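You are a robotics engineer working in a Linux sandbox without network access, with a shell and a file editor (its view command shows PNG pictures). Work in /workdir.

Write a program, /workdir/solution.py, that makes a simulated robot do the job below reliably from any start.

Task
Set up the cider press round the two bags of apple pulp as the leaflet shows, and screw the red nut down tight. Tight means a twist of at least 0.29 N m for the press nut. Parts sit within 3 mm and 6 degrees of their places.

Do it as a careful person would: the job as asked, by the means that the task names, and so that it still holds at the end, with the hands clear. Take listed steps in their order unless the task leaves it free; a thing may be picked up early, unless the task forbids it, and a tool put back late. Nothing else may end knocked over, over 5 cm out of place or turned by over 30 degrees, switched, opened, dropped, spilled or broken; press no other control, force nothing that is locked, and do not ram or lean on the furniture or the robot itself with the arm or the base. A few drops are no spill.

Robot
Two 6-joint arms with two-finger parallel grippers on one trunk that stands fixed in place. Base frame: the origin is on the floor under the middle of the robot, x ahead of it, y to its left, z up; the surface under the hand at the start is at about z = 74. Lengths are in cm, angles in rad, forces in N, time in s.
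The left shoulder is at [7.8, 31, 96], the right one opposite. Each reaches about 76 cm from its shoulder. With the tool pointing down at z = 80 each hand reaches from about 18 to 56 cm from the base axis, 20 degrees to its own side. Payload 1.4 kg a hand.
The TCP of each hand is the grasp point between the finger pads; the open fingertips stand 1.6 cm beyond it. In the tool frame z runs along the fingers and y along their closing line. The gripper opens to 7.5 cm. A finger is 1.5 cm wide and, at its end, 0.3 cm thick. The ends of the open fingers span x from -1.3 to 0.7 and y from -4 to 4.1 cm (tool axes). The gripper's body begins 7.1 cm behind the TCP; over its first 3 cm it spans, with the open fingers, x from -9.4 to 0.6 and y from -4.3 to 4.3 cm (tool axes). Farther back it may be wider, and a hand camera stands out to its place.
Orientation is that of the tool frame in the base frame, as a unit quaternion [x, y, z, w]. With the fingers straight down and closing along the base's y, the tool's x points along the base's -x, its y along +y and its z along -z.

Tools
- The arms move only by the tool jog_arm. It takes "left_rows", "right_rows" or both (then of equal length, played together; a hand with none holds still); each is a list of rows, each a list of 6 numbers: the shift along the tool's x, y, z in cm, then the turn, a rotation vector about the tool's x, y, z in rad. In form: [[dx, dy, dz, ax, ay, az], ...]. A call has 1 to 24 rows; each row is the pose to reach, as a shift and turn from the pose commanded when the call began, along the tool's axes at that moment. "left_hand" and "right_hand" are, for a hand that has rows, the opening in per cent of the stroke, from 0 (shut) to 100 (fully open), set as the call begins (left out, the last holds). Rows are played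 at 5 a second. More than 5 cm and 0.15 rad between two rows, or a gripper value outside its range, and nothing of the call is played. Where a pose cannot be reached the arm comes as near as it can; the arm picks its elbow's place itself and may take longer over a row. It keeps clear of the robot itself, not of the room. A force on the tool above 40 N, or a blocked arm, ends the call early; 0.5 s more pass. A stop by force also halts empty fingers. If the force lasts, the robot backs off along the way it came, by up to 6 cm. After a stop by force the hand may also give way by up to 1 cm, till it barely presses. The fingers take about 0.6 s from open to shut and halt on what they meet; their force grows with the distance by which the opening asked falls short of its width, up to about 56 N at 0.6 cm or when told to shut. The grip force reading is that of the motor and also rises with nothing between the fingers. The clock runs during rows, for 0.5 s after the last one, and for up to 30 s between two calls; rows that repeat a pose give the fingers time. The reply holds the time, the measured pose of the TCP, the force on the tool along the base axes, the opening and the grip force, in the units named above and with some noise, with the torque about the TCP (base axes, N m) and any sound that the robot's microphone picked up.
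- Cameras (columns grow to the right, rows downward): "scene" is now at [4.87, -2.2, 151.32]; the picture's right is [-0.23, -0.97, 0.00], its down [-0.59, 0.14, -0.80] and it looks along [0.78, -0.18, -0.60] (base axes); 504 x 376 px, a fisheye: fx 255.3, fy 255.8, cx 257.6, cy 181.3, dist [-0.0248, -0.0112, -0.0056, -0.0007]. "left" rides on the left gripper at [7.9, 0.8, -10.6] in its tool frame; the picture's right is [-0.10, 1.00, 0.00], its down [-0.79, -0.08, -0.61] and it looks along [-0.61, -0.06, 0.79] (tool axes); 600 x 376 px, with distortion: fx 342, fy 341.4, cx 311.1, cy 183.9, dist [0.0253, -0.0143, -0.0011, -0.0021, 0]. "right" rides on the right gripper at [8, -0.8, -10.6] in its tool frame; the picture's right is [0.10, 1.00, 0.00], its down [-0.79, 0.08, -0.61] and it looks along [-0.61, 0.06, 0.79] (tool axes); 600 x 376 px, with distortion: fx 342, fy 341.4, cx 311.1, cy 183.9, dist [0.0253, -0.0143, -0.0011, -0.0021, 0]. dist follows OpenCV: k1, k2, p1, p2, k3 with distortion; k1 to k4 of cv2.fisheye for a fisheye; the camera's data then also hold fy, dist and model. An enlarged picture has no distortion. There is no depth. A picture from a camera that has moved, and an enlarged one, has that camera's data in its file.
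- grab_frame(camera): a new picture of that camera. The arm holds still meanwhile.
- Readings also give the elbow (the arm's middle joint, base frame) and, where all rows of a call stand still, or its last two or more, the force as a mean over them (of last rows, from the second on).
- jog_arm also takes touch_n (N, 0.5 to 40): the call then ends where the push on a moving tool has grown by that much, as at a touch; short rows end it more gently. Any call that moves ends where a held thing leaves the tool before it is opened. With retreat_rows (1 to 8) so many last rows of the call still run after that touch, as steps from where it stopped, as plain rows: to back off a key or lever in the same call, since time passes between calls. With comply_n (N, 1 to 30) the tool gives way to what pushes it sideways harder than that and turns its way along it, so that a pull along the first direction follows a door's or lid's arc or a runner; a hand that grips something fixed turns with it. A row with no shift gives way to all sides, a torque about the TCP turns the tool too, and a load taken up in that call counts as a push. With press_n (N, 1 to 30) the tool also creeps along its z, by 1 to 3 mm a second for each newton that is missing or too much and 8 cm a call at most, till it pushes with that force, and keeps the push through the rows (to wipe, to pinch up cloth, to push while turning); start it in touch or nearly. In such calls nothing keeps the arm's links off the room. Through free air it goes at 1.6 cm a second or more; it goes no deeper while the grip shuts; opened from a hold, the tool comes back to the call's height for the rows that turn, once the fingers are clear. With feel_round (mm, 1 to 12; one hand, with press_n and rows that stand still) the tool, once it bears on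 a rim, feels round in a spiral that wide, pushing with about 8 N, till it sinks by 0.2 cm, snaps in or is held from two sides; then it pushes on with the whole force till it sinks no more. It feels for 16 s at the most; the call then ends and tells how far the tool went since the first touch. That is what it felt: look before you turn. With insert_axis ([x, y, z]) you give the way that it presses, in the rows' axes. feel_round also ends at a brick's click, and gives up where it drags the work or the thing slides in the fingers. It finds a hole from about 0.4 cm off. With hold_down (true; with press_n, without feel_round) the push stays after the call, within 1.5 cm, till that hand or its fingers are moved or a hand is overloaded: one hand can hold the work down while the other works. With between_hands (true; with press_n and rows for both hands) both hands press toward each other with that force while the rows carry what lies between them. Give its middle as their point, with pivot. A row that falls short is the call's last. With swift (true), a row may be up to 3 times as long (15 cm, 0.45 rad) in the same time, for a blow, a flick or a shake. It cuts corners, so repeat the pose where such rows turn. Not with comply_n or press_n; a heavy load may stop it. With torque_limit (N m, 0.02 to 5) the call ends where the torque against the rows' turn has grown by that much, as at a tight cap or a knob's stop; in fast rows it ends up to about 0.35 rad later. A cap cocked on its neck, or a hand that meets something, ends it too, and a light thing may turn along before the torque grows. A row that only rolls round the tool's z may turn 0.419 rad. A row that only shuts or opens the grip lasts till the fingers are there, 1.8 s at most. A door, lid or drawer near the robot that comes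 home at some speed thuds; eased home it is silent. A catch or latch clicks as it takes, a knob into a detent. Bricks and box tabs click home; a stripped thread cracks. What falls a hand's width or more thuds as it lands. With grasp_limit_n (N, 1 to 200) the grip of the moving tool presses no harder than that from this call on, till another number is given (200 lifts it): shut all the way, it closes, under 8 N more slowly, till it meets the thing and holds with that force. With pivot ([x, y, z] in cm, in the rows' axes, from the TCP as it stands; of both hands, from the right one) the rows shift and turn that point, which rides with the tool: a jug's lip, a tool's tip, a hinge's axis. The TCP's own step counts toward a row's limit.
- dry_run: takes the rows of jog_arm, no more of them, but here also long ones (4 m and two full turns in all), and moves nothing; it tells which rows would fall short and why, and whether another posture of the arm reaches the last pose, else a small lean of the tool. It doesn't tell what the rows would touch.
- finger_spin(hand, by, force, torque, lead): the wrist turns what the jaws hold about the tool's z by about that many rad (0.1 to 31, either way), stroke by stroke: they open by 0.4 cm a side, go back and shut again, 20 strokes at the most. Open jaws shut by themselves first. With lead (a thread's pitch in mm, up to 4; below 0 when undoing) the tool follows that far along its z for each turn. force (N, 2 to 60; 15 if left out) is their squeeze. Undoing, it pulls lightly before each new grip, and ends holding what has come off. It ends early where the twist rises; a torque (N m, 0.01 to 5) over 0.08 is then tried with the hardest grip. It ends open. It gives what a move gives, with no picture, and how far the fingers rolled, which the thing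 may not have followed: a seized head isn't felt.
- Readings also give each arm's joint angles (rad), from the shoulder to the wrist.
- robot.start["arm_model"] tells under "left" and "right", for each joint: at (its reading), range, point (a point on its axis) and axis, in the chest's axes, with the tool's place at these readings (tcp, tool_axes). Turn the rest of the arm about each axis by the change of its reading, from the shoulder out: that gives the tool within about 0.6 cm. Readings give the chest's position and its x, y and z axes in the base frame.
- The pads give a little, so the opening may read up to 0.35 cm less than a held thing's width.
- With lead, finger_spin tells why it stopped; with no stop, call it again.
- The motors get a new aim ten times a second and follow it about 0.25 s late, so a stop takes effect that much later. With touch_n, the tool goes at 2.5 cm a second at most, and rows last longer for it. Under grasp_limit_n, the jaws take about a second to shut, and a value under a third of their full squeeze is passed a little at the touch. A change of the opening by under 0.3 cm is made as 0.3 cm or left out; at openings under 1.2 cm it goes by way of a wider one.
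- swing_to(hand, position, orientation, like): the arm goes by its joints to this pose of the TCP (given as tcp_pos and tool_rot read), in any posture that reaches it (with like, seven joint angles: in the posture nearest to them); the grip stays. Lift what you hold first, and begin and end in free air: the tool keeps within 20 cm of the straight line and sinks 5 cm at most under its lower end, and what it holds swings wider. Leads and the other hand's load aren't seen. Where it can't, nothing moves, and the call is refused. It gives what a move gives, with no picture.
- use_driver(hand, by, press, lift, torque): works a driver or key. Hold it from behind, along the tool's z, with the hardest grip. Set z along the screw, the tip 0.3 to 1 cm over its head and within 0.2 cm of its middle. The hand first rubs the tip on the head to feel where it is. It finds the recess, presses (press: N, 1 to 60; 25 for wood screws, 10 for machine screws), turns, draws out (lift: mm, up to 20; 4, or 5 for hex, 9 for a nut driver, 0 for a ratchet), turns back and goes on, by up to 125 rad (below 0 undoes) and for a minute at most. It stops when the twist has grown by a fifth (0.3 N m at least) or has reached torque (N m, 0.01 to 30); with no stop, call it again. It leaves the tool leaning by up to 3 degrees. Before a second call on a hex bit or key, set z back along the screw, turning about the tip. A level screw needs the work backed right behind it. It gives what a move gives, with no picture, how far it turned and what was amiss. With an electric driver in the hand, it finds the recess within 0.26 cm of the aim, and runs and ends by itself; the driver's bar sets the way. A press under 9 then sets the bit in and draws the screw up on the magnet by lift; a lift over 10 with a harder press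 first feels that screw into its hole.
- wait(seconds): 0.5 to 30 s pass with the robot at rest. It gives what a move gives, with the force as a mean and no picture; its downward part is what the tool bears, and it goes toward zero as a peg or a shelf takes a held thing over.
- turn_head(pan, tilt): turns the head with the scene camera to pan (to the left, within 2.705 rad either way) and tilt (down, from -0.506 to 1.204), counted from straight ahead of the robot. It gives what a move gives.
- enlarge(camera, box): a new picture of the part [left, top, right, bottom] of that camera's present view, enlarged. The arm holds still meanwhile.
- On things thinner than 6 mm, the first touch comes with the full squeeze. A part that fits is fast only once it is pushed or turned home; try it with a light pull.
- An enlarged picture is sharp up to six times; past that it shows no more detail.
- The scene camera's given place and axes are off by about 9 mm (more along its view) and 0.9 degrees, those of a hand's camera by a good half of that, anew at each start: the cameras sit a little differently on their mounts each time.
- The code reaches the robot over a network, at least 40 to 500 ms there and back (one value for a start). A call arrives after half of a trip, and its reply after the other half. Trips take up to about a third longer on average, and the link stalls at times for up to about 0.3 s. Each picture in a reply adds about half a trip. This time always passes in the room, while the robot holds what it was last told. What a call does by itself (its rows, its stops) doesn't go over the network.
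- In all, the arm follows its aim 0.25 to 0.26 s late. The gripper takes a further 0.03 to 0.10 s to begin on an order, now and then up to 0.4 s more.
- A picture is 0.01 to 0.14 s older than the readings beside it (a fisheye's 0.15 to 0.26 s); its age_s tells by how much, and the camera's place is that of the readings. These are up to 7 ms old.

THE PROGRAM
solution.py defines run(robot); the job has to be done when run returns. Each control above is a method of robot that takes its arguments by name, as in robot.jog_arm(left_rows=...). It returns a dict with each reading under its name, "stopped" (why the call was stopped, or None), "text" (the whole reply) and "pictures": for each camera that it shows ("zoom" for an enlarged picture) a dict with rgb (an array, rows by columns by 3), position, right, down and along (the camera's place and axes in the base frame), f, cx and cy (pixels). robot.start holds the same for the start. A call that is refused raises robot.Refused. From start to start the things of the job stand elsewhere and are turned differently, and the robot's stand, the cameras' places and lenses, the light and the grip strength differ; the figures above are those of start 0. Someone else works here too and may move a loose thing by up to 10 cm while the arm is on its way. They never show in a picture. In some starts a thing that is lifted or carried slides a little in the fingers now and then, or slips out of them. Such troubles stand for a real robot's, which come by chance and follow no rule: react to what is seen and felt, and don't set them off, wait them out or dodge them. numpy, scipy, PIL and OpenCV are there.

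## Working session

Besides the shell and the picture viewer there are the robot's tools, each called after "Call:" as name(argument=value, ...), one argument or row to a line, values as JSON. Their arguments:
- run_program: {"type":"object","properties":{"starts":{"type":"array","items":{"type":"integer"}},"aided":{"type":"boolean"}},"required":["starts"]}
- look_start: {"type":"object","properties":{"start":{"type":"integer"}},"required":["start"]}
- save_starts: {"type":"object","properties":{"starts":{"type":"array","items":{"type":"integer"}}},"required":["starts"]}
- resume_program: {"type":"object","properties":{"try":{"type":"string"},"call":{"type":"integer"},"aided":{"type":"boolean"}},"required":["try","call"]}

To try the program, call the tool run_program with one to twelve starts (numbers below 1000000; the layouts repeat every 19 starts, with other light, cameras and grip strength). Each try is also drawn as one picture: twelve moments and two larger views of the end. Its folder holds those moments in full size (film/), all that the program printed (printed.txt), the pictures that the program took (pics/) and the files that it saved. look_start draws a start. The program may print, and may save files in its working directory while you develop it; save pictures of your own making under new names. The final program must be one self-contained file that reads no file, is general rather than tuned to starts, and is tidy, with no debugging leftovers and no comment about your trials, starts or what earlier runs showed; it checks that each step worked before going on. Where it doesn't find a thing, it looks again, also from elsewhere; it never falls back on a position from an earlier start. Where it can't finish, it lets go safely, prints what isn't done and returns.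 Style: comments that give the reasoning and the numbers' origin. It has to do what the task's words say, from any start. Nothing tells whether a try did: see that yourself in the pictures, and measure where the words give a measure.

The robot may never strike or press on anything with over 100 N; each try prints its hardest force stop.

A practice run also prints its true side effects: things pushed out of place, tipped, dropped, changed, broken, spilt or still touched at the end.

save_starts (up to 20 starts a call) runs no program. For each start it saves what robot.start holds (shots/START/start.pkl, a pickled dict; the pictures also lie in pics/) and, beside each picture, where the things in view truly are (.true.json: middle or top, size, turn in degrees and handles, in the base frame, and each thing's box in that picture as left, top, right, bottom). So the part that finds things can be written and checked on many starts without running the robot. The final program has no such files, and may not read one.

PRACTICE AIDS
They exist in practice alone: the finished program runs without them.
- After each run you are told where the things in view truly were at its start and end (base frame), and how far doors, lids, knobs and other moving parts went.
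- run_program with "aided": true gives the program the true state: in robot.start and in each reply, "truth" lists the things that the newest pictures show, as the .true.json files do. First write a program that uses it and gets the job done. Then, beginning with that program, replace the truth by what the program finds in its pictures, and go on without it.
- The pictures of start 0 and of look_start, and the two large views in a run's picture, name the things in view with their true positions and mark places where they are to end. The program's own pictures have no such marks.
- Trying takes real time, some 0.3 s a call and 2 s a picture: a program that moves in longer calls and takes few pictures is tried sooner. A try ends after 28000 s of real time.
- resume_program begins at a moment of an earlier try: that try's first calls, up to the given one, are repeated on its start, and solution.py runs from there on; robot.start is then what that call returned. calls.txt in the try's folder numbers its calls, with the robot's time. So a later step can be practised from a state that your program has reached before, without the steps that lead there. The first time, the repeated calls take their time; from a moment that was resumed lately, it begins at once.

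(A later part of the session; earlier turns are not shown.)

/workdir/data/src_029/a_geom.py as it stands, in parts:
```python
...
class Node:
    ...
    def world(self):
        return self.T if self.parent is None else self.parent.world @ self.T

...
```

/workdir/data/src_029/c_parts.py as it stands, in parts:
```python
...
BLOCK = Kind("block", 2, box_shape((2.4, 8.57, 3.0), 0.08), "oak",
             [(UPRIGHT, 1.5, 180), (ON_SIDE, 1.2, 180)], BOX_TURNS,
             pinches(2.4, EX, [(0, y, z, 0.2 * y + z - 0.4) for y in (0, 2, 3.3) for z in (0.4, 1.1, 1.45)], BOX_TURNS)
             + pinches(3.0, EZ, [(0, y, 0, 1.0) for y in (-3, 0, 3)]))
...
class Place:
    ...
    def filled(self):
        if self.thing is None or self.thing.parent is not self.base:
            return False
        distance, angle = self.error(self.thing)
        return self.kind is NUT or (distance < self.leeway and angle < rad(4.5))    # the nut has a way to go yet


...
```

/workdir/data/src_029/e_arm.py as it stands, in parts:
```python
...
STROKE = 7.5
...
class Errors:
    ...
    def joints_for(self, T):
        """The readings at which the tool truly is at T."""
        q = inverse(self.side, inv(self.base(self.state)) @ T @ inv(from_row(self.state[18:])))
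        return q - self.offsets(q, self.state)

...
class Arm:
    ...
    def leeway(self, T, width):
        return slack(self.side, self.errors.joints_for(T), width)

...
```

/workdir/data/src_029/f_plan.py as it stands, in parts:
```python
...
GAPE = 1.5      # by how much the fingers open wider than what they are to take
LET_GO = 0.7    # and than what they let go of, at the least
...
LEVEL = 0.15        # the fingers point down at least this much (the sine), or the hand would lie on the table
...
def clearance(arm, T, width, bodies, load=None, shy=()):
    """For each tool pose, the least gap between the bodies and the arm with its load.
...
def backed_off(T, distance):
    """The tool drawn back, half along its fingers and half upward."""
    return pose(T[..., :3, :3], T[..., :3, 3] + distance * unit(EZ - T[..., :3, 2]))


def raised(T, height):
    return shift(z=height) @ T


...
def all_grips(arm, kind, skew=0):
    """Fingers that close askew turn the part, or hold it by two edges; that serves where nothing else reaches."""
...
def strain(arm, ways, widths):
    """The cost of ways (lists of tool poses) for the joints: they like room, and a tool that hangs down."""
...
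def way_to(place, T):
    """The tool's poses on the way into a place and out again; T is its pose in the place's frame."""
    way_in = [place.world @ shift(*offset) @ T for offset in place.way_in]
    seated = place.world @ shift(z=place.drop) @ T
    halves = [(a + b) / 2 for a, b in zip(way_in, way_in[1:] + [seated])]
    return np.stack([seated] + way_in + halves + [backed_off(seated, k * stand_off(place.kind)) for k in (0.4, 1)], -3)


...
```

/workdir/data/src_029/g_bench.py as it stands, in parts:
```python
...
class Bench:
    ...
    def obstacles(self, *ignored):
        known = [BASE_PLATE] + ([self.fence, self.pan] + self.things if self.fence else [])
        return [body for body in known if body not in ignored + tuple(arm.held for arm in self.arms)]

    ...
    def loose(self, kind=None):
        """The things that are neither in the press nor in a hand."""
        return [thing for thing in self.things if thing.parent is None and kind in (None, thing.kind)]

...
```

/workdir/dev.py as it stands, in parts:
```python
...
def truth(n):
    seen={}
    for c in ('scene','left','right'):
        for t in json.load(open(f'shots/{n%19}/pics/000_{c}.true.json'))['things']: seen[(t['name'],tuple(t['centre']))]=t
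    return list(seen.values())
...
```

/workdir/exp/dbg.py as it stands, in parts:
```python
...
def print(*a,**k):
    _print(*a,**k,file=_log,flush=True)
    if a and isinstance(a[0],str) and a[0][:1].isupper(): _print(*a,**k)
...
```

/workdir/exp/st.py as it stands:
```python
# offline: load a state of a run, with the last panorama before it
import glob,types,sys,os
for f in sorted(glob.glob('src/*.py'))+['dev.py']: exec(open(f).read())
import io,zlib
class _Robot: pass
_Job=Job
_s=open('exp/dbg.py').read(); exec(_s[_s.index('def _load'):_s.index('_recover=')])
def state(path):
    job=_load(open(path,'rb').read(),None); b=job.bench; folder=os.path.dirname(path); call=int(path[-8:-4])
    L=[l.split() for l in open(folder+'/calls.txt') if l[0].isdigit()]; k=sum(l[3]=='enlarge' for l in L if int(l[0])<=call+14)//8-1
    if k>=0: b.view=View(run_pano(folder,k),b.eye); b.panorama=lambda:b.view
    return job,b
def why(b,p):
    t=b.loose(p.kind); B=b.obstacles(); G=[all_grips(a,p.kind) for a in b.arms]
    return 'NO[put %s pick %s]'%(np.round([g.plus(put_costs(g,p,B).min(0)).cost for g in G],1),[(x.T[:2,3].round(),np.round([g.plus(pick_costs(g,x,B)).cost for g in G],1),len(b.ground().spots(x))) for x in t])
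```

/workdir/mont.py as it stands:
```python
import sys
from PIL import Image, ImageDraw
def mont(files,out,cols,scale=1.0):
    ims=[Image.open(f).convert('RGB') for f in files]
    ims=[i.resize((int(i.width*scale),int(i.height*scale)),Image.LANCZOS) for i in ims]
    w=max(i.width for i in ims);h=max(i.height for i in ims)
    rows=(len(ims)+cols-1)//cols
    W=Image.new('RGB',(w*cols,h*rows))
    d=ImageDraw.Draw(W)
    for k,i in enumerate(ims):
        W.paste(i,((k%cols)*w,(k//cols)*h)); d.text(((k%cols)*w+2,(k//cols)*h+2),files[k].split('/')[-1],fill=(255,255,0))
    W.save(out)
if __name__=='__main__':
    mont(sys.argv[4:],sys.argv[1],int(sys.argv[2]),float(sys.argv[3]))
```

```bash
cd /workdir && ls runs/029_start91 | tr '\n' ' ' | cut -c1-2500; echo; grep -v '^     ' runs/029_start91/log.txt | tail -75 | cut -c1-220
```

```text
L001.jpg L002.jpg L003.jpg L004.jpg L005.jpg L006.jpg L007.jpg L008.jpg L009.jpg L010.jpg L011.jpg L012.jpg L013.jpg L014.jpg L015.jpg L016.jpg L017.jpg L018.jpg L019.jpg L020.jpg L021.jpg L022.jpg L023.jpg L024.jpg L025.jpg L026.jpg L027.jpg L028.jpg L029.jpg L030.jpg L031.jpg L032.jpg L033.jpg L034.jpg L035.jpg L036.jpg L037.jpg L038.jpg L039.jpg L040.jpg L041.jpg L042.jpg L043.jpg L044.jpg L045.jpg L046.jpg L047.jpg L048.jpg L049.jpg L050.jpg L051.jpg L052.jpg L053.jpg L054.jpg L055.jpg L056.jpg L057.jpg L058.jpg L059.jpg L060.jpg L061.jpg L062.jpg L063.jpg L064.jpg L065.jpg L066.jpg L067.jpg L068.jpg L069.jpg L070.jpg L071.jpg L072.jpg L073.jpg L074.jpg L075.jpg L076.jpg L077.jpg L078.jpg L079.jpg L080.jpg L081.jpg L082.jpg L083.jpg L084.jpg L085.jpg L086.jpg L087.jpg L088.jpg L089.jpg L090.jpg L091.jpg L092.jpg L093.jpg L094.jpg L095.jpg L096.jpg L097.jpg L098.jpg L099.jpg L100.jpg L101.jpg L102.jpg L103.jpg L104.jpg L105.jpg L106.jpg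 L107.jpg L108.jpg L109.jpg L110.jpg L111.jpg L112.jpg L113.jpg L114.jpg L115.jpg L116.jpg L117.jpg L118.jpg L119.jpg L120.jpg L121.jpg L122.jpg L123.jpg L124.jpg L125.jpg L126.jpg L127.jpg L128.jpg calls.txt film film.png log.txt pics printed.txt solution.py state0000.bin state0037.bin state0106.bin state0107.bin state0174.bin state0338.bin state0382.bin state0435.bin state0500.bin state0548.bin state0592.bin state0643.bin state0691.bin state0728.bin state0769.bin state0773.bin state0789.bin state0850.bin state0865.bin state0922.bin state0965.bin state1020.bin state1036.bin state1052.bin state1077.bin truth.txt 

   gripped 1.52 of 1.62 lean 12 [0.07 0.   0.09 0.   0.19 0.  ]
  L108 c936 t2034 r 0.95 0.82 hand [ 0.01 -0.02 -0.09  0.04 -0.   -0.01] half board [ 0.01  0.    0.02  0.21 -0.01  0.17] [0.01 0.03 0.04]
  L109 c940 t2041 r 0.96 0.82 hand [-0.02  0.02  0.02  0.04 -0.02  0.06] half board [-0.    0.   -0.01 -0.07  0.04  0.02] [0.01 0.03 0.03]
   lower -> 0.30 (end 0.50 entry -inf) [-0.05 -0.06 -0.3  -0.03  0.   -0.12] [0.6 0.  0. ]
  L110 c957 t2066 r 0.95 0.82 hand [ 0.07  0.09 -0.02  0.   -0.   -0.1 ] half board [-0.   -0.    0.02  0.2   0.06  0.03] [0.01 0.03 0.03]
  L111 c965 t2080 r 0.93 0.88 hand [-0.03 -0.03 -0.01  0.06 -0.02  0.07] half board [-0.04 -0.05  0.03  0.58  0.4   0.41] [0.01 0.04 0.06]
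   rests [-0.04 -0.05  0.03  0.58  0.4   0.4 ]
  placed half board 0.06 cm 0.8 deg
== state 965 fill half board real 3636 cpu 821
plan half board right 4.0 1.2 0 [ 30.8  -31.8   75.15] -> [ 32.64 -48.48  75.15] False
  L112 c979 t2109 r 0.94 0.85 hand [ 0.04 -0.07  0.01 -0.06  0.06  0.15] half board [0.   0.03 0.02 0.05 0.13 0.11] [0.06 0.07 0.09]
  L113 c981 t2113 r 0.94 0.91 hand [ 0.04 -0.01  0.02 -0.04  0.06 -0.05] half board [-0.   -0.01 -0.01  0.11  0.13 -0.02] [0.04 0.06 0.06]
   gripped 1.50 of 1.62 lean 0 [0.08 0.   0.08 0.   0.11 0.  ]
  L114 c991 t2135 r 0.96 0.97 hand [ 0.06  0.01 -0.02  0.19  0.01 -0.23] half board [ 0.    0.01  0.   -0.01 -0.08  0.02] [0.01 0.02 0.03]
  L115 c997 t2144 r 0.96 0.98 hand [-0.01  0.03 -0.05  0.01  0.11  0.1 ] half board [-0.01  0.   -0.    0.03  0.08 -0.04] [0.01 0.02 0.03]
   lower -> 0.31 (end -0.70 entry -inf) [-0.44  0.23 -0.3   0.74  2.58 -0.29] [-7.2  4.6 34.1]
  !! call 1020 jog_arm ["right hand out of reach, approached as far as the arm can: row 1 (row 1: the arm can't take that pose from this posture; short by 0.0 cm and 0.07 rad)", 'stops so far: 2']
Trouble: the right arm fell short
== recover 1020
  L116 c1031 survey 20 things 3s pan [41.13 -7.64] 85.8 weak []
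plan half board right 2.9 0.0 0 [ 21.27 -46.38  97.12] -> [ 26.64 -20.48  74.75] False
  L117 c1036 t2215 r 0.03 0.73 hand [ 0.15  0.08 -0.   -0.04 -0.04  0.13] half board [-0.01 -0.01 -0.    0.   -0.01 -0.02] [0.03 0.07 0.07]
  L118 c1036 t2215 r 0.26 0.75 hand [ 0.01  0.01  0.    0.01 -0.05  0.05] half board [-0.11  0.04 -0.03  0.09  0.8   0.69] [0.07 0.06 0.07]
Trouble: the half board isn't in the fingers as it was
== recover 1036
  L119 c1047 survey 20 things 2s pan [41.13 -7.64] 85.8 weak []
plan half board right 3.9 0.8 0 [ 20.14 -45.33  95.38] -> [ 28.64 -20.48  74.75] False
  L120 c1052 t2252 r 0.10 0.79 hand [ 0.14  0.06 -0.07  0.05 -0.26  0.14] half board [-0.01 -0.04  0.01 -0.14  0.05  0.15] [0.03 0.04 0.05]
  L121 c1052 t2252 r 0.24 0.78 hand [ 0.01  0.    0.    0.02 -0.09  0.02] half board [-0.02 -0.02 -0.   -0.17 -0.06 -0.24] [0.06 0.07 0.05]
Trouble: the half board isn't in the fingers as it was
== recover 1052
  L122 c1063 survey 20 things 3s pan [41.13 -7.64] 85.8 weak []
plan half board right 4.6 2.7 0 [ 18.12 -43.11  96.41] -> [44.64 25.52 75.15] False
  L123 c1073 t2302 r 0.34 0.34 hand [ 0.07  0.1   0.02  0.04 -0.05  0.06] half board [ 0.    0.01  0.02  0.27  0.02 -0.01] [0.04 0.06 0.02]
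  L124 c1073 t2302 r 0.77 0.77 hand [ 0.07  0.1   0.02 -0.   -0.03  0.07] half board [ 0.08 -0.06 -0.   -0.01  0.01 -0.17] [0.06 0.09 0.01]
  L125 c1077 t2310 r 0.44 0.44 hand [-0.01 -0.08 -0.05 -0.01 -0.   -0.01] half board [-0.02 -0.01  0.08  0.03  0.16  0.05] [0.05 0.07 0.01]
  L126 c1077 t2310 r 0.49 0.49 hand [-0.03 -0.07 -0.03  0.   -0.08  0.01] half board [0.19 0.09 0.   0.04 0.01 0.97] [0.02 0.04 0.01]
Trouble: the half board isn't in the fingers as it was
== recover 1077
  L127 c1089 survey 20 things 3s pan [41.13 -7.64] 85.8 weak []
Trouble: no hand can bring a half board to its place
Giving up: no hand can bring a half board to its place
Crash Traceback (most recent call last):
  File "solution.py", line 2627, in run
    try: _run(robot)
  File "solution.py", line 2526, in run
    job.leave(arm)
    ~~~~~~~~~^^^^^
  File "solution.py", line 2509, in leave
    set_down(bench, arm)
    ~~~~~~~~^^^^^^^^^^^^
  File "solution.py", line 2282, in set_down
    lower(arm, raised(arm.hand.T, -height), -0.7, -np.inf)
    ~~~~~^^^^^^^^^^^^^^^^^^^^^^^^^^^^^^^^^^^^^^^^^^^^^^^^^
  File "solution.py", line 2590, in g
    r=f(*a,**k); show(r,*a); return r
TypeError: <lambda>() missing 1 required positional argument: 'w'

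  L128 c1143 survey 20 things 3s pan [41.13 -7.64] 85.8 weak []
true (0, 1, 'bag') [ 0.08 -0.19 -0.08] 0 0.0
true (0, 0, 'bag') [ 0.28 -0.17  0.02] 0 -2.0
true (1, 4, 'stave') [-0.02 -0.09  0.  ] 0 0.0
true (1, 3, 'stave') [-0.   -0.11  0.  ] 0 -1.0
true (1, 2, 'stave') [0.03 0.01 0.  ] 0 0.0
true (1, 1, 'stave') [ 0.04 -0.07  0.  ] 0 0.0
true (1, 0, 'stave') [-0.   0.1  0. ] 0 0.0
true (2, 0, 'stave') [ 0.01 -0.1   0.  ] 0 0.0
true (2, 1, 'stave') [-0.04 -0.02  0.  ] 0 0.0
true (2, 2, 'stave') [0.03 0.01 0.  ] 0 -1.0
true (2, 3, 'stave') [ 0.12 -0.04  0.  ] 0 -0.9999999999999716
true (2, 4, 'stave') [0.13 0.04 0.  ] 0 0.0
true (3, 0, 'hoop') [ 0.11 -0.09 -0.05] 0 42.0
true (4, 1, 'half board') [-0.04 -0.03  0.01] 0 0.0
Off: ba0.20 ba0.33 ho0.14 ha0.06
End calls 1143 real 4019 cpu 876
```

```bash
cd /workdir && export OMP_NUM_THREADS=1 OPENBLAS_NUM_THREADS=1; sed -n '/^985 /,/^1037 /p' runs/029_start91/calls.txt | cut -c1-160; sed -n '/L115 c997/,/recover 1020/p' runs/029_start91/log.txt | cut -c1-200; python3 mont.py /tmp/m.png 1 0.6 runs/029_start91/L115.jpg runs/029_start91/L118.jpg runs/029_start91/L121.jpg runs/029_start91/L126.jpg; python3 exp/hist.py half 029_start91 | tail -30
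```

```text
985 2122.4 s jog_arm
986 2124.5 s jog_arm
987 2128.5 s jog_arm
988 2132.7 s jog_arm
989 2134.7 s jog_arm
990 2135.2 s grab_frame
991 2136.0 s enlarge
992 2139.2 s jog_arm
993 2140.9 s jog_arm
994 2142.6 s jog_arm
995 2144.3 s jog_arm
996 2144.8 s grab_frame
997 2145.7 s enlarge
998 2148.3 s jog_arm
999 2149.9 s jog_arm
1000 2151.4 s jog_arm
1001 2153.1 s jog_arm
1002 2154.7 s jog_arm
1003 2156.1 s jog_arm
1004 2157.5 s jog_arm
1005 2159.1 s jog_arm
1006 2160.5 s jog_arm
1007 2161.9 s jog_arm
1008 2163.3 s jog_arm
1009 2164.8 s jog_arm
1010 2166.2 s jog_arm
1011 2167.7 s jog_arm
1012 2169.3 s jog_arm
1013 2170.8 s jog_arm
1014 2172.6 s jog_arm
1015 2174.2 s jog_arm
1016 2175.9 s jog_arm
1017 2177.3 s jog_arm
1018 2178.8 s jog_arm
1019 2181.9 s jog_arm
1020 2183.9 s jog_arm
1021 2186.5 s jog_arm
1022 2191.3 s jog_arm
1023 2192.7 s swing_to
1024 2193.2 s enlarge
1025 2193.9 s enlarge
1026 2194.6 s enlarge
1027 2195.4 s enlarge
1028 2196.1 s enlarge
1029 2196.9 s enlarge
1030 2197.7 s enlarge
1031 2198.4 s enlarge
1032 2209.0 s jog_arm
1033 2213.1 s jog_arm
1034 2214.8 s jog_arm
1035 2215.4 s grab_frame
1036 2216.4 s enlarge
1037 2223.1 s jog_arm
  L115 c997 t2144 r 0.96 0.98 hand [-0.01  0.03 -0.05  0.01  0.11  0.1 ] half board [-0.01  0.   -0.    0.03  0.08 -0.04] [0.01 0.02 0.03]
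     0.75 1.00 lag 0.25 [-0.24  0.16] [-2.5  2.2 14.5] 
     0.50 0.98 lag 0.48 [-0.26  0.16] [-2.3  2.6 17.3] 
     0.25 0.96 lag 0.71 [-0.27  0.2 ] [-3.8  1.8 19.6] 
     0.00 0.94 lag 0.94 [-0.28  0.21] [-3.8  2.  20.5] 
     -0.25 0.90 lag 1.15 [-0.29  0.23] [-4.6  3.1 23.4] 
     -0.50 0.88 lag 1.37 [-0.33  0.24] [-5.4  3.1 24.6] 
     -0.75 0.87 lag 1.61 [-0.35  0.28] [-5.5  3.9 25.2] 
     -1.00 0.72 lag 1.72 [-0.33  0.22] [-5.8  4.8 26.7] 
     -1.25 0.66 lag 1.91 [-0.37  0.23] [-5.2  2.7 28.3] 
     -1.50 0.44 lag 1.93 [-0.35  0.17] [-5.9  3.3 28. ] 
     -1.75 0.37 lag 2.11 [-0.37  0.18] [-5.7  3.4 30.9] 
     -2.00 0.34 lag 2.33 [-0.43  0.19] [-6.7  4.6 31.7] 
     -2.25 0.31 lag 2.56 [-0.44  0.23] [-7.2  4.6 34.1] 
   lower -> 0.31 (end -0.70 entry -inf) [-0.44  0.23 -0.3   0.74  2.58 -0.29] [-7.2  4.6 34.1]
  !! call 1020 jog_arm ["right hand out of reach, approached as far as the arm can: row 1 (row 1: the arm can't take that pose from this posture; short by 0.0 cm and 0.07 rad)", 'stops so far: 2']
Trouble: the right arm fell short
== recover 1020
== 029_start91
c1 PAN [42.1, -7.8, 83.8] 86.0
c102 PAN [42.1, -7.8, 83.8] 85.0
c429 PAN [42.1, -7.8, 83.8] 86.0
c934 [half board] half board (-0.16 -4.92) z90.1 yaw-180 tilt1
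c935 [half board] half board (-0.06 -4.92) z90.1 yaw-180 tilt1
c937 [half board] half board (-0.16 -3.42) z88.2 yaw-180 tilt1
c938 [half board] half board (0.04 -3.51) z88.8 yaw-180 tilt1
c943 [half board] half board (0.04 -3.51) z88.6 yaw-180 tilt1
c944 [half board] half board (0.04 -3.51) z88.5 yaw-180 tilt1
c945 [half board] half board (0.04 -3.51) z88.2 yaw-180 tilt1
c946 [half board] half board (0.04 -3.51) z88.0 yaw-180 tilt1
c947 [half board] half board (0.04 -3.51) z87.8 yaw-180 tilt1
c948 [half board] half board (0.04 -3.51) z87.4 yaw-180 tilt1
c949 [half board] half board (0.04 -3.51) z86.9 yaw-180 tilt1
c950 [half board] half board (0.04 -3.41) z86.6 yaw-180 tilt1
c951 [half board] half board (0.04 -3.41) z86.3 yaw-180 tilt1
c952 [half board] half board (0.14 -3.50) z86.3 yaw-180 tilt1
c953 [half board] half board (0.14 -3.50) z86.1 yaw-180 tilt0
c954 [half board] half board (0.14 -3.50) z85.8 yaw-180 tilt0
c955 [half board] half board (0.04 -3.41) z85.8 yaw-180 tilt1
c958 [half board] half board (0.15 -3.60) z86.0 yaw-180 tilt0
c959 [half board] half board (0.04 -3.51) z85.7 yaw-180 tilt1
c961 [half board] half board (0.04 -3.51) z85.5 yaw-180 tilt0
```

View /tmp/m.png

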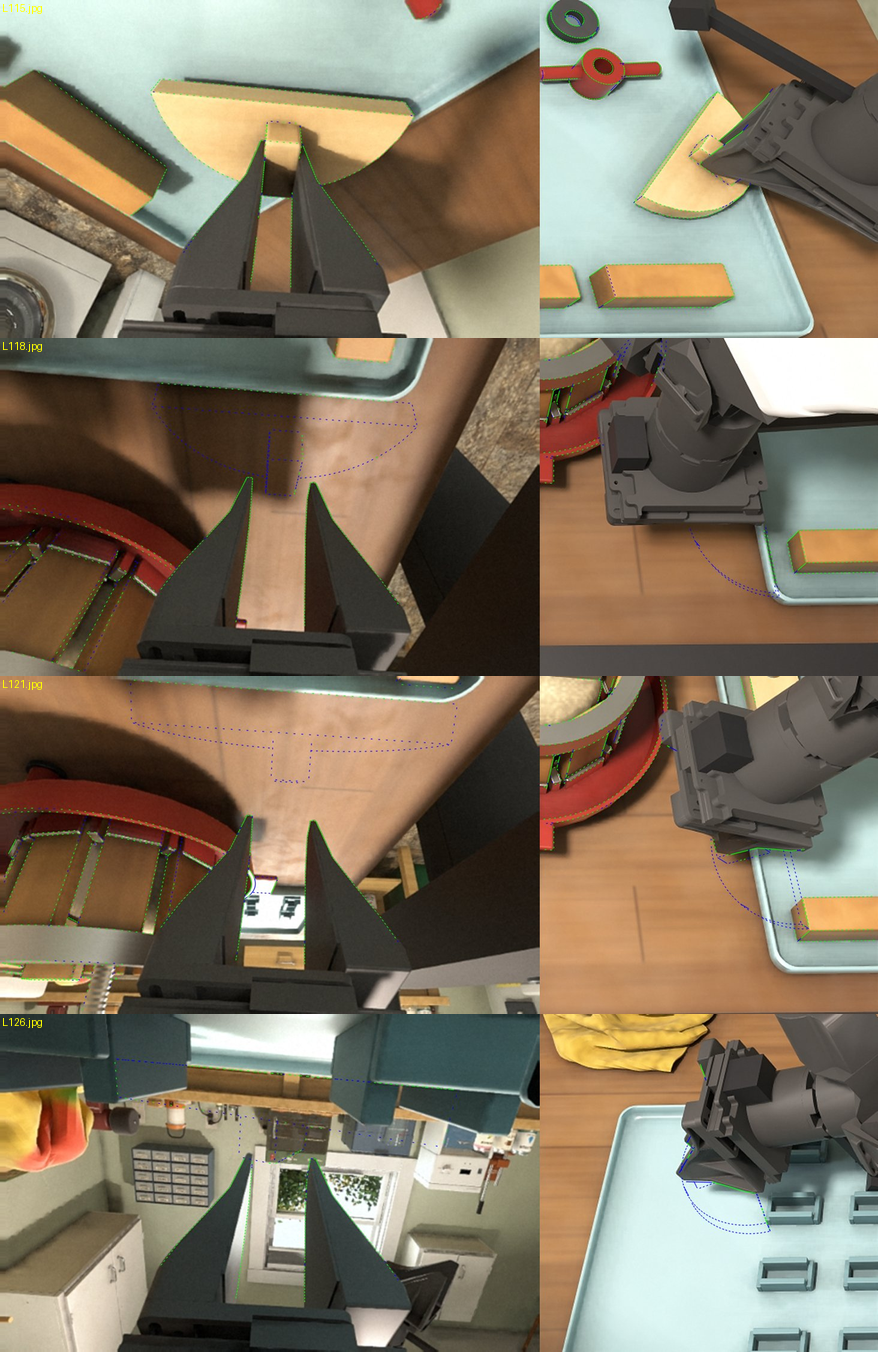

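```bash
cd /workdir && export OMP_NUM_THREADS=1 OPENBLAS_NUM_THREADS=1; grep -n 'lower ->\|Trouble\|!!\|^plan' runs/029_start91/log.txt | cut -c1-190 | head -90; ls runs/029_start91/film
```

```text
2:  !! call 1 jog_arm []
3:  !! call 6 enlarge ['4.36 times; it has an f, cx and cy of its own']
5:  !! call 16 grab_frame ['taken']
13:plan bag left 7.4 1.9 0 [43.74 28.17 77.65] -> [ 23.64 -16.48  77.25] False
26:   lower -> 0.13 (end -0.70 entry -inf) [ 0.03  0.03 -0.13 -0.29 -0.19 -0.21] [0.8 0.  0.7]
30:plan bag right 3.8 3.8 0 [ 23.84 -16.62  77.3 ] -> [44.49 -7.88 80.58] True
32:  !! call 91 jog_arm ['the right forearm leant on something, up to 11 N']
34:  !! call 106 jog_arm ['the right forearm leant on something, up to 34 N', 'stops so far: 1', 'stopped in row 1 (right hand): the arm was blocked (forearm on something outside); the comma
35:Trouble: the right arm was stopped: stopped in row 1 (right hand): the arm was blocked (forearm on something outside); the commanded pose is now the measured one
37:  !! call 107 jog_arm ['the right forearm leant on something, up to 21 N', 'stops so far: 2', 'stopped in row 2 (right hand): the arm was blocked; the commanded pose is now the measured o
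39:Trouble: the right arm was stopped: stopped in row 2 (right hand): the arm was blocked; the commanded pose is now the measured one
41:  !! call 108 jog_arm ['the right forearm leant on something, up to 5 N', 'stops so far: 2']
42:  !! call 109 jog_arm ['stops so far: 2']
44:plan bag right 4.3 4.3 0 [ 23.97 -18.23  77.25] -> [44.53 -7.88 80.58] True
61:   lower -> 0.36 (end 0.47 entry -inf) [-0.02  0.03 -0.35 -0.22  1.24  0.27] [ 0.2  1.4 -1.4]
67:plan bag left 6.6 2.0 0 [28.76 28.1  77.65] -> [25.64  0.52 77.25] False
80:   lower -> -0.06 (end -0.70 entry -inf) [ 0.   -0.    0.06  0.55 -0.3  -0.21] [1.  1.3 4.1]
84:plan bag right 3.4 3.4 0 [25.65  0.56 77.27] -> [37.73 -7.39 80.58] True
99:   lower -> 0.45 (end 0.47 entry -inf) [-0.02  0.05 -0.45 -0.1   0.17 -0.13] [-0.8  0.3 -1.7]
104:plan bag right 3.5 3.5 0 [37.69 -7.52 80.52] -> [37.75 -7.38 80.58] True
112:plan bag right 3.7 3.7 0 [37.88 -7.23 80.52] -> [37.75 -7.38 80.58] True
121:plan stave right 0.6 0.6 0 [24.38 11.08 78.86] -> [ 46.58 -12.22  81.8 ] True
139:   lower -> -0.06 (end -0.10 entry 1.57) [-0.14  0.04  0.06 -0.35 -0.24  0.11] [0.9 0.9 4.8]
144:plan stave right 2.0 2.0 0 [42.44 11.18 78.86] -> [ 42.81 -14.58  81.8 ] True
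161:   lower -> -0.06 (end -0.10 entry 1.57) [-0.08 -0.03  0.06 -0.14 -0.2   0.11] [-1.6 -1.7  7.4]
166:plan stave left 2.1 2.1 0 [48.35 18.22 78.86] -> [ 38.42 -14.25  81.8 ] True
181:   lower -> 1.34 (end -0.10 entry 1.57) [-0.11 -0.02 -1.34  0.28  0.89  0.18] [ 0.7 -1.   2.3]
193:   lower -> 0.02 (end -0.10 entry 1.57) [-0.05  0.01 -0.02  0.29  0.82  0.11] [0.  0.4 2.9]
198:plan stave left 1.4 1.4 0 [51.58 14.83 78.86] -> [ 35.07 -11.41  81.8 ] True
215:   lower -> -0.01 (end -0.10 entry 1.57) [0.04 0.15 0.01 0.62 0.74 0.27] [ 2.  -2.5  4.2]
220:plan stave left 0.7 0.7 0 [42.23 22.35 78.86] -> [34.03 -7.12 81.8 ] True
238:   lower -> -0.05 (end -0.10 entry 1.57) [ 0.06  0.16  0.05  0.42 -0.52 -0.28] [ 1.2 -1.7  5.2]
243:plan stave right 2.0 2.0 0 [30.36 18.15 78.86] -> [48.21 -8.16 81.8 ] True
259:   lower -> -0.10 (end -0.10 entry 1.57) [-0.09  0.06  0.1  -0.46  1.02 -0.06] [0.9 0.6 3.3]
264:plan stave left 1.3 1.3 0 [34.46 20.38 78.86] -> [47.16 -3.88 81.8 ] True
281:   lower -> -0.05 (end -0.10 entry 1.57) [-0.02 -0.09  0.05 -0.08  0.36 -0.21] [ 2.2 -2.2  4. ]
286:plan stave left 0.9 0.9 0 [34.48 14.72 78.86] -> [43.78 -1.04 81.8 ] True
302:   lower -> 0.01 (end -0.10 entry 1.57) [-0.04  0.01 -0.01 -0.44  0.18  0.04] [ 1.6 -0.8  4.1]
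307:plan stave left 0.8 0.8 0 [38.88 14.09 78.86] -> [39.4  -0.73 81.8 ] True
324:   lower -> 0.01 (end -0.10 entry 1.57) [-0.05  0.02 -0.01  0.2   0.61 -0.14] [ 1.2 -0.6  4.7]
329:plan stave left 7.0 7.0 0 [31.83 35.44 75.04] -> [35.65 -3.06 81.8 ] True
331:Trouble: the stave isn't where it was seen
334:plan stave right 6.3 6.3 0 [31.71 35.66 75.94] -> [35.69 -3.05 81.8 ] True
336:Trouble: the stave isn't where it was seen
339:plan stave left 7.7 7.7 0 [31.69 35.7  75.88] -> [35.69 -3.05 81.8 ] True
358:   lower -> -0.00 (end -0.10 entry 1.57) [-0.35  0.4   0.    1.16  0.73 -0.02] [-1.4  1.2  3.4]
363:plan hoop right 0.7 0.7 0 [ 43.55 -42.44  75.3 ] -> [41.13 -7.63 85.75] True
367:  !! call 865 jog_arm ['stops so far: 2', 'stopped in row 9 (right hand): the held thing left the tool; the commanded pose is now the measured one']
368:Trouble: the right arm was stopped: stopped in row 9 (right hand): the held thing left the tool; the commanded pose is now the measured one
371:plan hoop right 0.7 0.7 0 [ 45.9  -30.21  76.41] -> [41.13 -7.64 85.75] True
382:   lower -> 1.26 (end 1.35 entry -inf) [-0.02 -0.01 -1.26 -0.21  0.22  0.56] [-0.4  0.5 -0.9]
388:plan half board right 3.1 3.1 0 [ 30.88 -45.26  75.15] -> [44.64 -7.89 84.59] True
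406:   lower -> 0.30 (end 0.50 entry -inf) [-0.05 -0.06 -0.3  -0.03  0.   -0.12] [0.6 0.  0. ]
412:plan half board right 4.0 1.2 0 [ 30.8  -31.8   75.15] -> [ 32.64 -48.48  75.15] False
431:   lower -> 0.31 (end -0.70 entry -inf) [-0.44  0.23 -0.3   0.74  2.58 -0.29] [-7.2  4.6 34.1]
432:  !! call 1020 jog_arm ["right hand out of reach, approached as far as the arm can: row 1 (row 1: the arm can't take that pose from this posture; short by 0.0 cm and 0.07 rad)", 'stops s
433:Trouble: the right arm fell short
436:plan half board right 2.9 0.0 0 [ 21.27 -46.38  97.12] -> [ 26.64 -20.48  74.75] False
439:Trouble: the half board isn't in the fingers as it was
442:plan half board right 3.9 0.8 0 [ 20.14 -45.33  95.38] -> [ 28.64 -20.48  74.75] False
445:Trouble: the half board isn't in the fingers as it was
448:plan half board right 4.6 2.7 0 [ 18.12 -43.11  96.41] -> [44.64 25.52 75.15] False
453:Trouble: the half board isn't in the fingers as it was
456:Trouble: no hand can bring a half board to its place
00_0s.png
01_86s.png
02_177s.png
03_250s.png
04_399s.png
05_610s.png
06_936s.png
07_1219s.png
08_1501s.png
09_1765s.png
10_2169s.png
11_2431s.png
```

```bash
cd /workdir && export OMP_NUM_THREADS=1 OPENBLAS_NUM_THREADS=1; python3 - <<'E'
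import json
for l in open('runs/029_start91/truth.txt'):
    c,T=json.loads(l)
    if 983<=c<=1025:
        print(c,[(t['centre'],t['yaw'],t['tilt']) for t in T if t['name']=='half board' and t['centre'][1]<-25])
E
sed -n '/^class Ground/,$p' src/d_survey.py; sed -n 412,418p runs/029_start91/log.txt | cut -c1-200
```

```text
983 []
984 []
985 []
986 []
987 []
988 []
989 []
990 []
991 []
992 []
993 []
994 []
995 []
996 []
997 []
998 []
999 []
1000 []
1001 []
1002 []
1003 []
1004 []
1005 []
1006 []
1007 []
1008 []
1009 []
1010 []
1011 []
1012 []
1013 []
1014 []
1015 []
1016 []
1017 []
1018 []
1019 []
1020 []
1021 []
1022 []
1023 []
1024 []
1025 []
class Ground:
    """Where the table or a tray is bare, within an area that is known to be table."""

    CELL = 0.5

    def __init__(self, view, bodies, area):
        self.low = area[0]
        self.cells = np.dstack(np.meshgrid(*(np.arange(a, b, self.CELL) for a, b in area.T), indexing="ij"))
        wood = cv2.medianBlur(view.colours["table"].reshape(view.size[::-1]).astype(np.uint8), 7).ravel() > 0
        # A tray's floor is plain; its rim and its holders show edges.
        smooth = cv2.dilate(view.ridge.astype(np.uint8), np.ones((7, 7))).ravel() == 0
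        self.bare = {}
        for level, mask in ((TRAY, smooth & ~view.colours["wood"]), (TABLE, wood)):
            points = self.points(level)
            uv = view.project(points)
            seen = view.inside(uv) & (view.first_hit(points - view.camera.world[:3, 3], bodies)[1] < 0)
            self.bare[level] = seen & mask[view.pixel(uv)]

    def points(self, level):
        return np.dstack([self.cells, np.full(self.cells.shape[:2], level)]).reshape(-1, 3)

    def spots(self, thing):
        """The poses in which a thing would stand on bare ground with 0.6 cm to spare."""
        rest, period = thing.kind.rests[0]
        foot = apply(rest, thing.kind.points)[:, :2]
        foot = np.r_[foot[ConvexHull(foot).vertices], foot[::5] * 0.6, foot[::9]]
        xy = self.cells[::2, ::2].reshape(-1, 2)
        # The ground that it covers now is bare too once it is lifted, unless it stands in a holder.
        own = thing.shape.distance(apply(inv(thing.world), self.points(TRAY + 1))) < 0.9
        own &= thing.parent is None and not thing.kind.sunk
        found = []
        for level, bare in self.bare.items():
            bare = (bare | (own & (level == TRAY))).reshape(self.cells.shape[:2])
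            room = cv2.distanceTransform(np.pad(bare, 1).astype(np.uint8), cv2.DIST_L2, 5) * self.CELL
            for yaw in rad(np.arange(0, period, 15)):
                index = np.rint((xy[:, None] + foot @ rot(yaw * EZ)[:2, :2].T - self.low) / self.CELL).astype(int) + 1
                index = index.clip(0, np.array(room.shape) - 1)
                fits = xy[room[index[..., 0], index[..., 1]].min(1) > 0.6 + self.CELL / 2]
                found.append(pose(rot(yaw * EZ), np.c_[fits, np.full(len(fits), level)]) @ rest)
        return np.concatenate(found)
plan half board right 4.0 1.2 0 [ 30.8  -31.8   75.15] -> [ 32.64 -48.48  75.15] False
  L112 c979 t2109 r 0.94 0.85 hand [ 0.04 -0.07  0.01 -0.06  0.06  0.15] half board [0.   0.03 0.02 0.05 0.13 0.11] [0.06 0.07 0.09]
  L113 c981 t2113 r 0.94 0.91 hand [ 0.04 -0.01  0.02 -0.04  0.06 -0.05] half board [-0.   -0.01 -0.01  0.11  0.13 -0.02] [0.04 0.06 0.06]
   gripped 1.50 of 1.62 lean 0 [0.08 0.   0.08 0.   0.11 0.  ]
  L114 c991 t2135 r 0.96 0.97 hand [ 0.06  0.01 -0.02  0.19  0.01 -0.23] half board [ 0.    0.01  0.   -0.01 -0.08  0.02] [0.01 0.02 0.03]
  L115 c997 t2144 r 0.96 0.98 hand [-0.01  0.03 -0.05  0.01  0.11  0.1 ] half board [-0.01  0.   -0.    0.03  0.08 -0.04] [0.01 0.02 0.03]
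     0.75 1.00 lag 0.25 [-0.24  0.16] [-2.5  2.2 14.5] 
```

View /workdir/runs/029_start91/film/10_2169s.png

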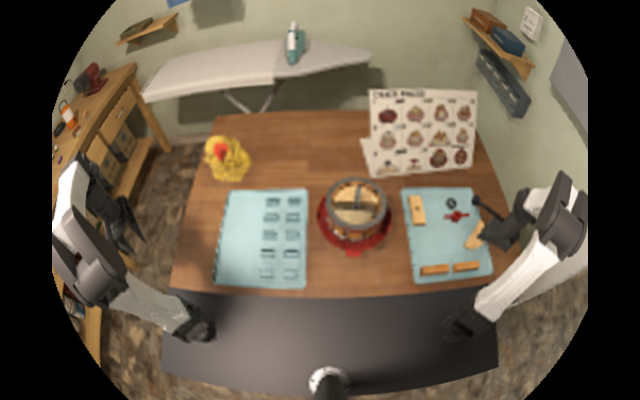

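```bash
cd /workdir && export OMP_NUM_THREADS=1 OPENBLAS_NUM_THREADS=1; cat exp/tilt.py; python3 exp/tilt.py runs/029_start91 runs/029_start89 runs/029_start94 runs/029_start76 runs/029_start86 runs/029_start79 runs/029_start6 runs/029_start87; grep -n 'survey' runs/029_start91/log.txt | head; sed -n 329,342p runs/029_start91/log.txt | cut -c1-200; grep -v '^     ' runs/029_start94/log.txt | tail -42 | cut -c1-200
```

```text
import json,sys
# when things (not in a hand) were first seen tilted
for f in sys.argv[1:]:
    seen=set(); out=[]
    for l in open(f+'/truth.txt'):
        c,T=json.loads(l)
        for t in T:
            k=(t['name'],round(t['centre'][0]/3),round(t['centre'][1]/3))
            if t['tilt']>15 and t['foot_top_z'][0]<75.6 and k not in seen: seen.add(k); out.append((c,t['name'],t['centre'],t['tilt']))
    print(f,out)
runs/029_start91 [(1, 'oak stave', [33.0, 35.5, 75.9], 74)]
runs/029_start89 [(51, 'oak stave', [48.2, 6.8, 78.8], 20), (865, 'oak stave', [48.5, 7.6, 78.7], 23), (924, 'oak stave', [81.3, -1.3, 74.7], 89)]
runs/029_start94 []
runs/029_start76 []
runs/029_start86 [(91, 'pulp bag', [34.4, -9.8, 80.1], 22)]
runs/029_start79 []
runs/029_start6 []
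runs/029_start87 []
4:  L1 c13 survey 20 things 216s pan [41.13 -7.64] 85.8 weak []
38:  L15 c107 survey 20 things 0s pan [41.08 -7.64] 85.9 weak []
43:  L16 c118 survey 20 things 13s pan [41.13 -7.64] 85.8 weak []
333:  L89 c783 survey 20 things 127s pan [41.13 -7.64] 85.8 weak []
338:  L91 c800 survey 20 things 137s pan [41.13 -7.64] 85.8 weak []
370:  L99 c875 survey 20 things 61s pan [41.13 -7.64] 85.8 weak []
435:  L116 c1031 survey 20 things 3s pan [41.13 -7.64] 85.8 weak []
441:  L119 c1047 survey 20 things 2s pan [41.13 -7.64] 85.8 weak []
447:  L122 c1063 survey 20 things 3s pan [41.13 -7.64] 85.8 weak []
455:  L127 c1089 survey 20 things 3s pan [41.13 -7.64] 85.8 weak []
plan stave left 7.0 7.0 0 [31.83 35.44 75.04] -> [35.65 -3.06 81.8 ] True
  L88 c773 t1623 l 0.27 0.27 hand [-0.07  0.01  0.03 -0.01 -0.06  0.  ] stave [ 0.13  0.26  0.01 -0.28  0.48  0.6 ] [0.16 0.34 0.15]
Trouble: the stave isn't where it was seen
== recover 773
  L89 c783 survey 20 things 127s pan [41.13 -7.64] 85.8 weak []
plan stave right 6.3 6.3 0 [31.71 35.66 75.94] -> [35.69 -3.05 81.8 ] True
  L90 c789 t1686 r 0.52 0.52 hand [-0.01  0.03 -0.01 -0.02 -0.01 -0.  ] stave [-0.17 -0.23  0.27 -1.31 -1.63  3.98] [0.17 0.36 0.53]
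Trouble: the stave isn't where it was seen
== recover 789
  L91 c800 survey 20 things 137s pan [41.13 -7.64] 85.8 weak []
plan stave left 7.7 7.7 0 [31.69 35.7  75.88] -> [35.69 -3.05 81.8 ] True
  L92 c804 t1747 l 1.00 1.00 hand [-0.04 -0.01  0.02  0.01 -0.05 -0.  ] stave [ 0.02  0.21 -0.09 -1.03 -0.13  0.62] [0.16 0.27 0.17]
  L93 c807 t1752 l 0.85 0.85 hand [ 0.03  0.03  0.01 -0.04  0.03  0.01] stave [ 0.03  0.   -0.05  0.63  0.27  0.25] [0.13 0.2  0.12]
   gripped 3.40 of 3.45 lean 26 [-0.02  0.   -0.06  0.    0.45  0.  ]
  placed block 0.28 cm 0.6 deg
plan block right 3.4 3.4 0 [ 32.85 -10.57  86.91] -> [ 33.12 -10.49  86.87] True
  L112 c983 t1493 r 0.92 0.88 hand [ 0.   -0.04 -0.08  0.01  0.14  0.08] block [-0.   -0.01  0.    0.01  0.   -0.07] [0.02 0.05 0.07]
  L113 c985 t1496 r 0.98 0.86 hand [-0.01 -0.03 -0.    0.08  0.06  0.04] block [ 0.02 -0.    0.    0.04  0.01 -0.1 ] [0.02 0.05 0.07]
   gripped 2.30 of 2.40 lean 0 [ 0.   -0.   -0.15  0.   -0.16  0.  ]
  L114 c995 t1506 r 0.91 0.88 hand [ 0.06  0.1   0.02  0.01 -0.   -0.03] block [-0.05  0.03  0.04 -0.09  0.17  0.72] [0.01 0.04 0.07]
  L115 c1005 t1518 r 0.94 0.87 hand [-0.09 -0.03 -0.   -0.04 -0.12  0.05] block [-0.1   0.07  0.05 -0.54  0.46  0.34] [0.01 0.04 0.08]
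   rests [-0.1   0.07  0.05 -0.54  0.46  0.34]
  placed block 0.12 cm 0.8 deg
== state 1005 fill block real 2882 cpu 470
Trouble: no hand can bring a block to its place
== recover 1005
  L116 c1015 survey 20 things 3s pan [ 33.1  -13.29] -90.6 weak []
Trouble: no hand can bring a block to its place
== recover 1015
  L117 c1023 survey 20 things 3s pan [ 33.1  -13.29] -90.6 weak []
Trouble: no hand can bring a block to its place
== recover 1023
  L118 c1031 survey 20 things 3s pan [ 33.1  -13.29] -90.7 weak []
Trouble: no hand can bring a block to its place
== recover 1031
  L119 c1039 survey 20 things 3s pan [ 33.1  -13.29] -90.5 weak []
Trouble: no hand can bring a block to its place
Giving up: no hand can bring a block to its place
Not done: 1 x block not in place; 1 x drilled block not in place; 1 x washer not in place; 1 x nut not in place; the nut isn't tight
  L120 c1048 survey 20 things 3s pan [ 33.1  -13.29] -90.7 weak []
true (0, 0, 'bag') [ 0.04  0.   -0.08] 0 0.0
true (0, 1, 'bag') [-0.06 -0.1  -0.08] 0 -1.0
true (1, 0, 'stave') [-0.12 -0.02  0.  ] 0 0.0
true (1, 1, 'stave') [ 0.05 -0.07  0.  ] 0 0.0
true (1, 2, 'stave') [ 0.09 -0.    0.  ] 0 -1.0
true (1, 3, 'stave') [-0.02 -0.    0.  ] 0 0.0
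true (1, 4, 'stave') [0.14 0.   0.  ] 0 0.0
true (2, 4, 'stave') [ 0.06 -0.06  0.  ] 0 1.4210854715202004e-14
true (2, 3, 'stave') [-0.05 -0.1   0.  ] 0 2.842170943040401e-14
true (2, 2, 'stave') [ 0.09 -0.    0.  ] 0 0.0
true (2, 1, 'stave') [-0.03 -0.02  0.  ] 0 0.0
true (2, 0, 'stave') [ 0.08 -0.02  0.  ] 0 0.0
true (3, 0, 'hoop') [ 0.   -0.1  -0.05] 0 -71.0
true (4, 0, 'half board') [ 0.04 -0.14  0.01] 0 0.0
Off: ba0.04 ba0.12 ho0.10 ha0.14
End calls 1048 real 3055 cpu 534
```

```bash
cd /workdir && export OMP_NUM_THREADS=1 OPENBLAS_NUM_THREADS=1; cat > /tmp/a.py <<'E'
exec(open('exp/st.py').read())
np.set_printoptions(precision=2,suppress=True,linewidth=190)
job,b=state('runs/029_start94/state1005.bin')
p=[p for p in job.steps[5] if not p.filled()][0]
print(p.world[:3,3],why(b,p),b.area)
t=b.loose(BLOCK)[0]; print(t.world)
for a in b.arms:
    g=all_grips(a,BLOCK); T=p.turns[:,None]@g.T; down=(p.world@T)[...,2,2]<-LEVEL
    W=way_to(p,T[down]); w=np.broadcast_to(g.widths,down.shape)[down]
    st=strain(a,W,w+LET_GO); print(a.name,'put reach',np.isfinite(st).sum(),len(st))
    ok=np.isfinite(st)
    if ok.any():
        fr=np.array([clearance(a,Wk,wk+LET_GO,b.obstacles(t)).min() for Wk,wk in zip(W[ok],w[ok])]); print(np.sort(fr)[-10:])
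    T=t.world@g.T; down=T[:,2,2]<-LEVEL
    ways=np.stack([backed_off(T[down], k * 4.5) for k in (0, 0.25, 0.6, 1)] + [raised(T[down], 3)],1); w=np.minimum(g.widths[down]+GAPE,STROKE)
    room=a.leeway(ways,w[:,None]).min(1); print('pick room',np.sort(room)[-8:])
    k=np.argsort(room)[-8:]; print([clearance(a,ways[i],w[i],b.obstacles()).min().round(2) for i in k]); print(a.errors.joints_for(ways[k[-1]]), ways[k[-1]][0])
E
python3 /tmp/a.py; python3 mont.py /tmp/m.png 1 0.6 runs/029_start94/L116.jpg
```

```text
[ 33.06 -16.09  86.87] NO[put [3.  2.1] pick [(array([ 21., -30.]), array([inf, inf]), 2920)]] [[ 18.76 -52.47]
 [ 51.44  33.66]]
[[  0.98  -0.01  -0.22  20.96]
 [  0.01   1.    -0.01 -30.  ]
 [  0.22   0.01   0.98  76.13]
 [  0.     0.     0.     1.  ]]
left put reach 632 3744
[0.68 0.68 0.73 0.73 0.73 0.73 0.75 0.75 0.75 0.75]
pick room [-0.14 -0.14 -0.14 -0.14 -0.1  -0.06 -0.02  0.18]
[np.float64(-6.4), np.float64(-6.4), np.float64(-6.42), np.float64(-6.43), np.float64(-5.74), np.float64(-6.32), np.float64(-6.18), np.float64(-6.47)]
[[ 1.02  1.55  0.84 -0.31  0.32  1.  ]
 [ 1.    1.51  0.89 -0.31  0.31  0.98]
 [ 0.99  1.45  0.95 -0.28  0.29  0.96]
 [ 0.96  1.39  1.   -0.25  0.28  0.92]
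 [ 1.02  1.44  0.93 -0.3   0.32  1.  ]] [[ -0.73   0.22  -0.64  21.27]
 [  0.66   0.01  -0.75 -26.12]
 [ -0.16  -0.98  -0.15  76.24]
 [  0.     0.     0.     1.  ]]
right put reach 832 3744
[0.43 0.43 0.72 0.72 0.72 0.72 0.75 0.75 0.75 0.75]
pick room [-0.08 -0.08 -0.08 -0.08 -0.07 -0.07 -0.07 -0.07]
[np.float64(-8.58), np.float64(-8.28), np.float64(-8.59), np.float64(-8.29), np.float64(-8.61), np.float64(-8.61), np.float64(-8.62), np.float64(-8.63)]
[[ 0.76  1.25  2.14  0.91  2.41 -0.16]
 [ 0.79  1.21  2.14  0.95  2.39 -0.15]
 [ 0.82  1.17  2.15  1.01  2.36 -0.13]
 [ 0.86  1.11  2.14  1.08  2.32 -0.11]
 [ 0.76  1.12  2.21  0.96  2.41 -0.16]] [[ -0.2   -0.98   0.08  21.19]
 [ -0.32  -0.01  -0.95 -32.53]
 [  0.93  -0.22  -0.31  75.25]
 [  0.     0.     0.     1.  ]]
```

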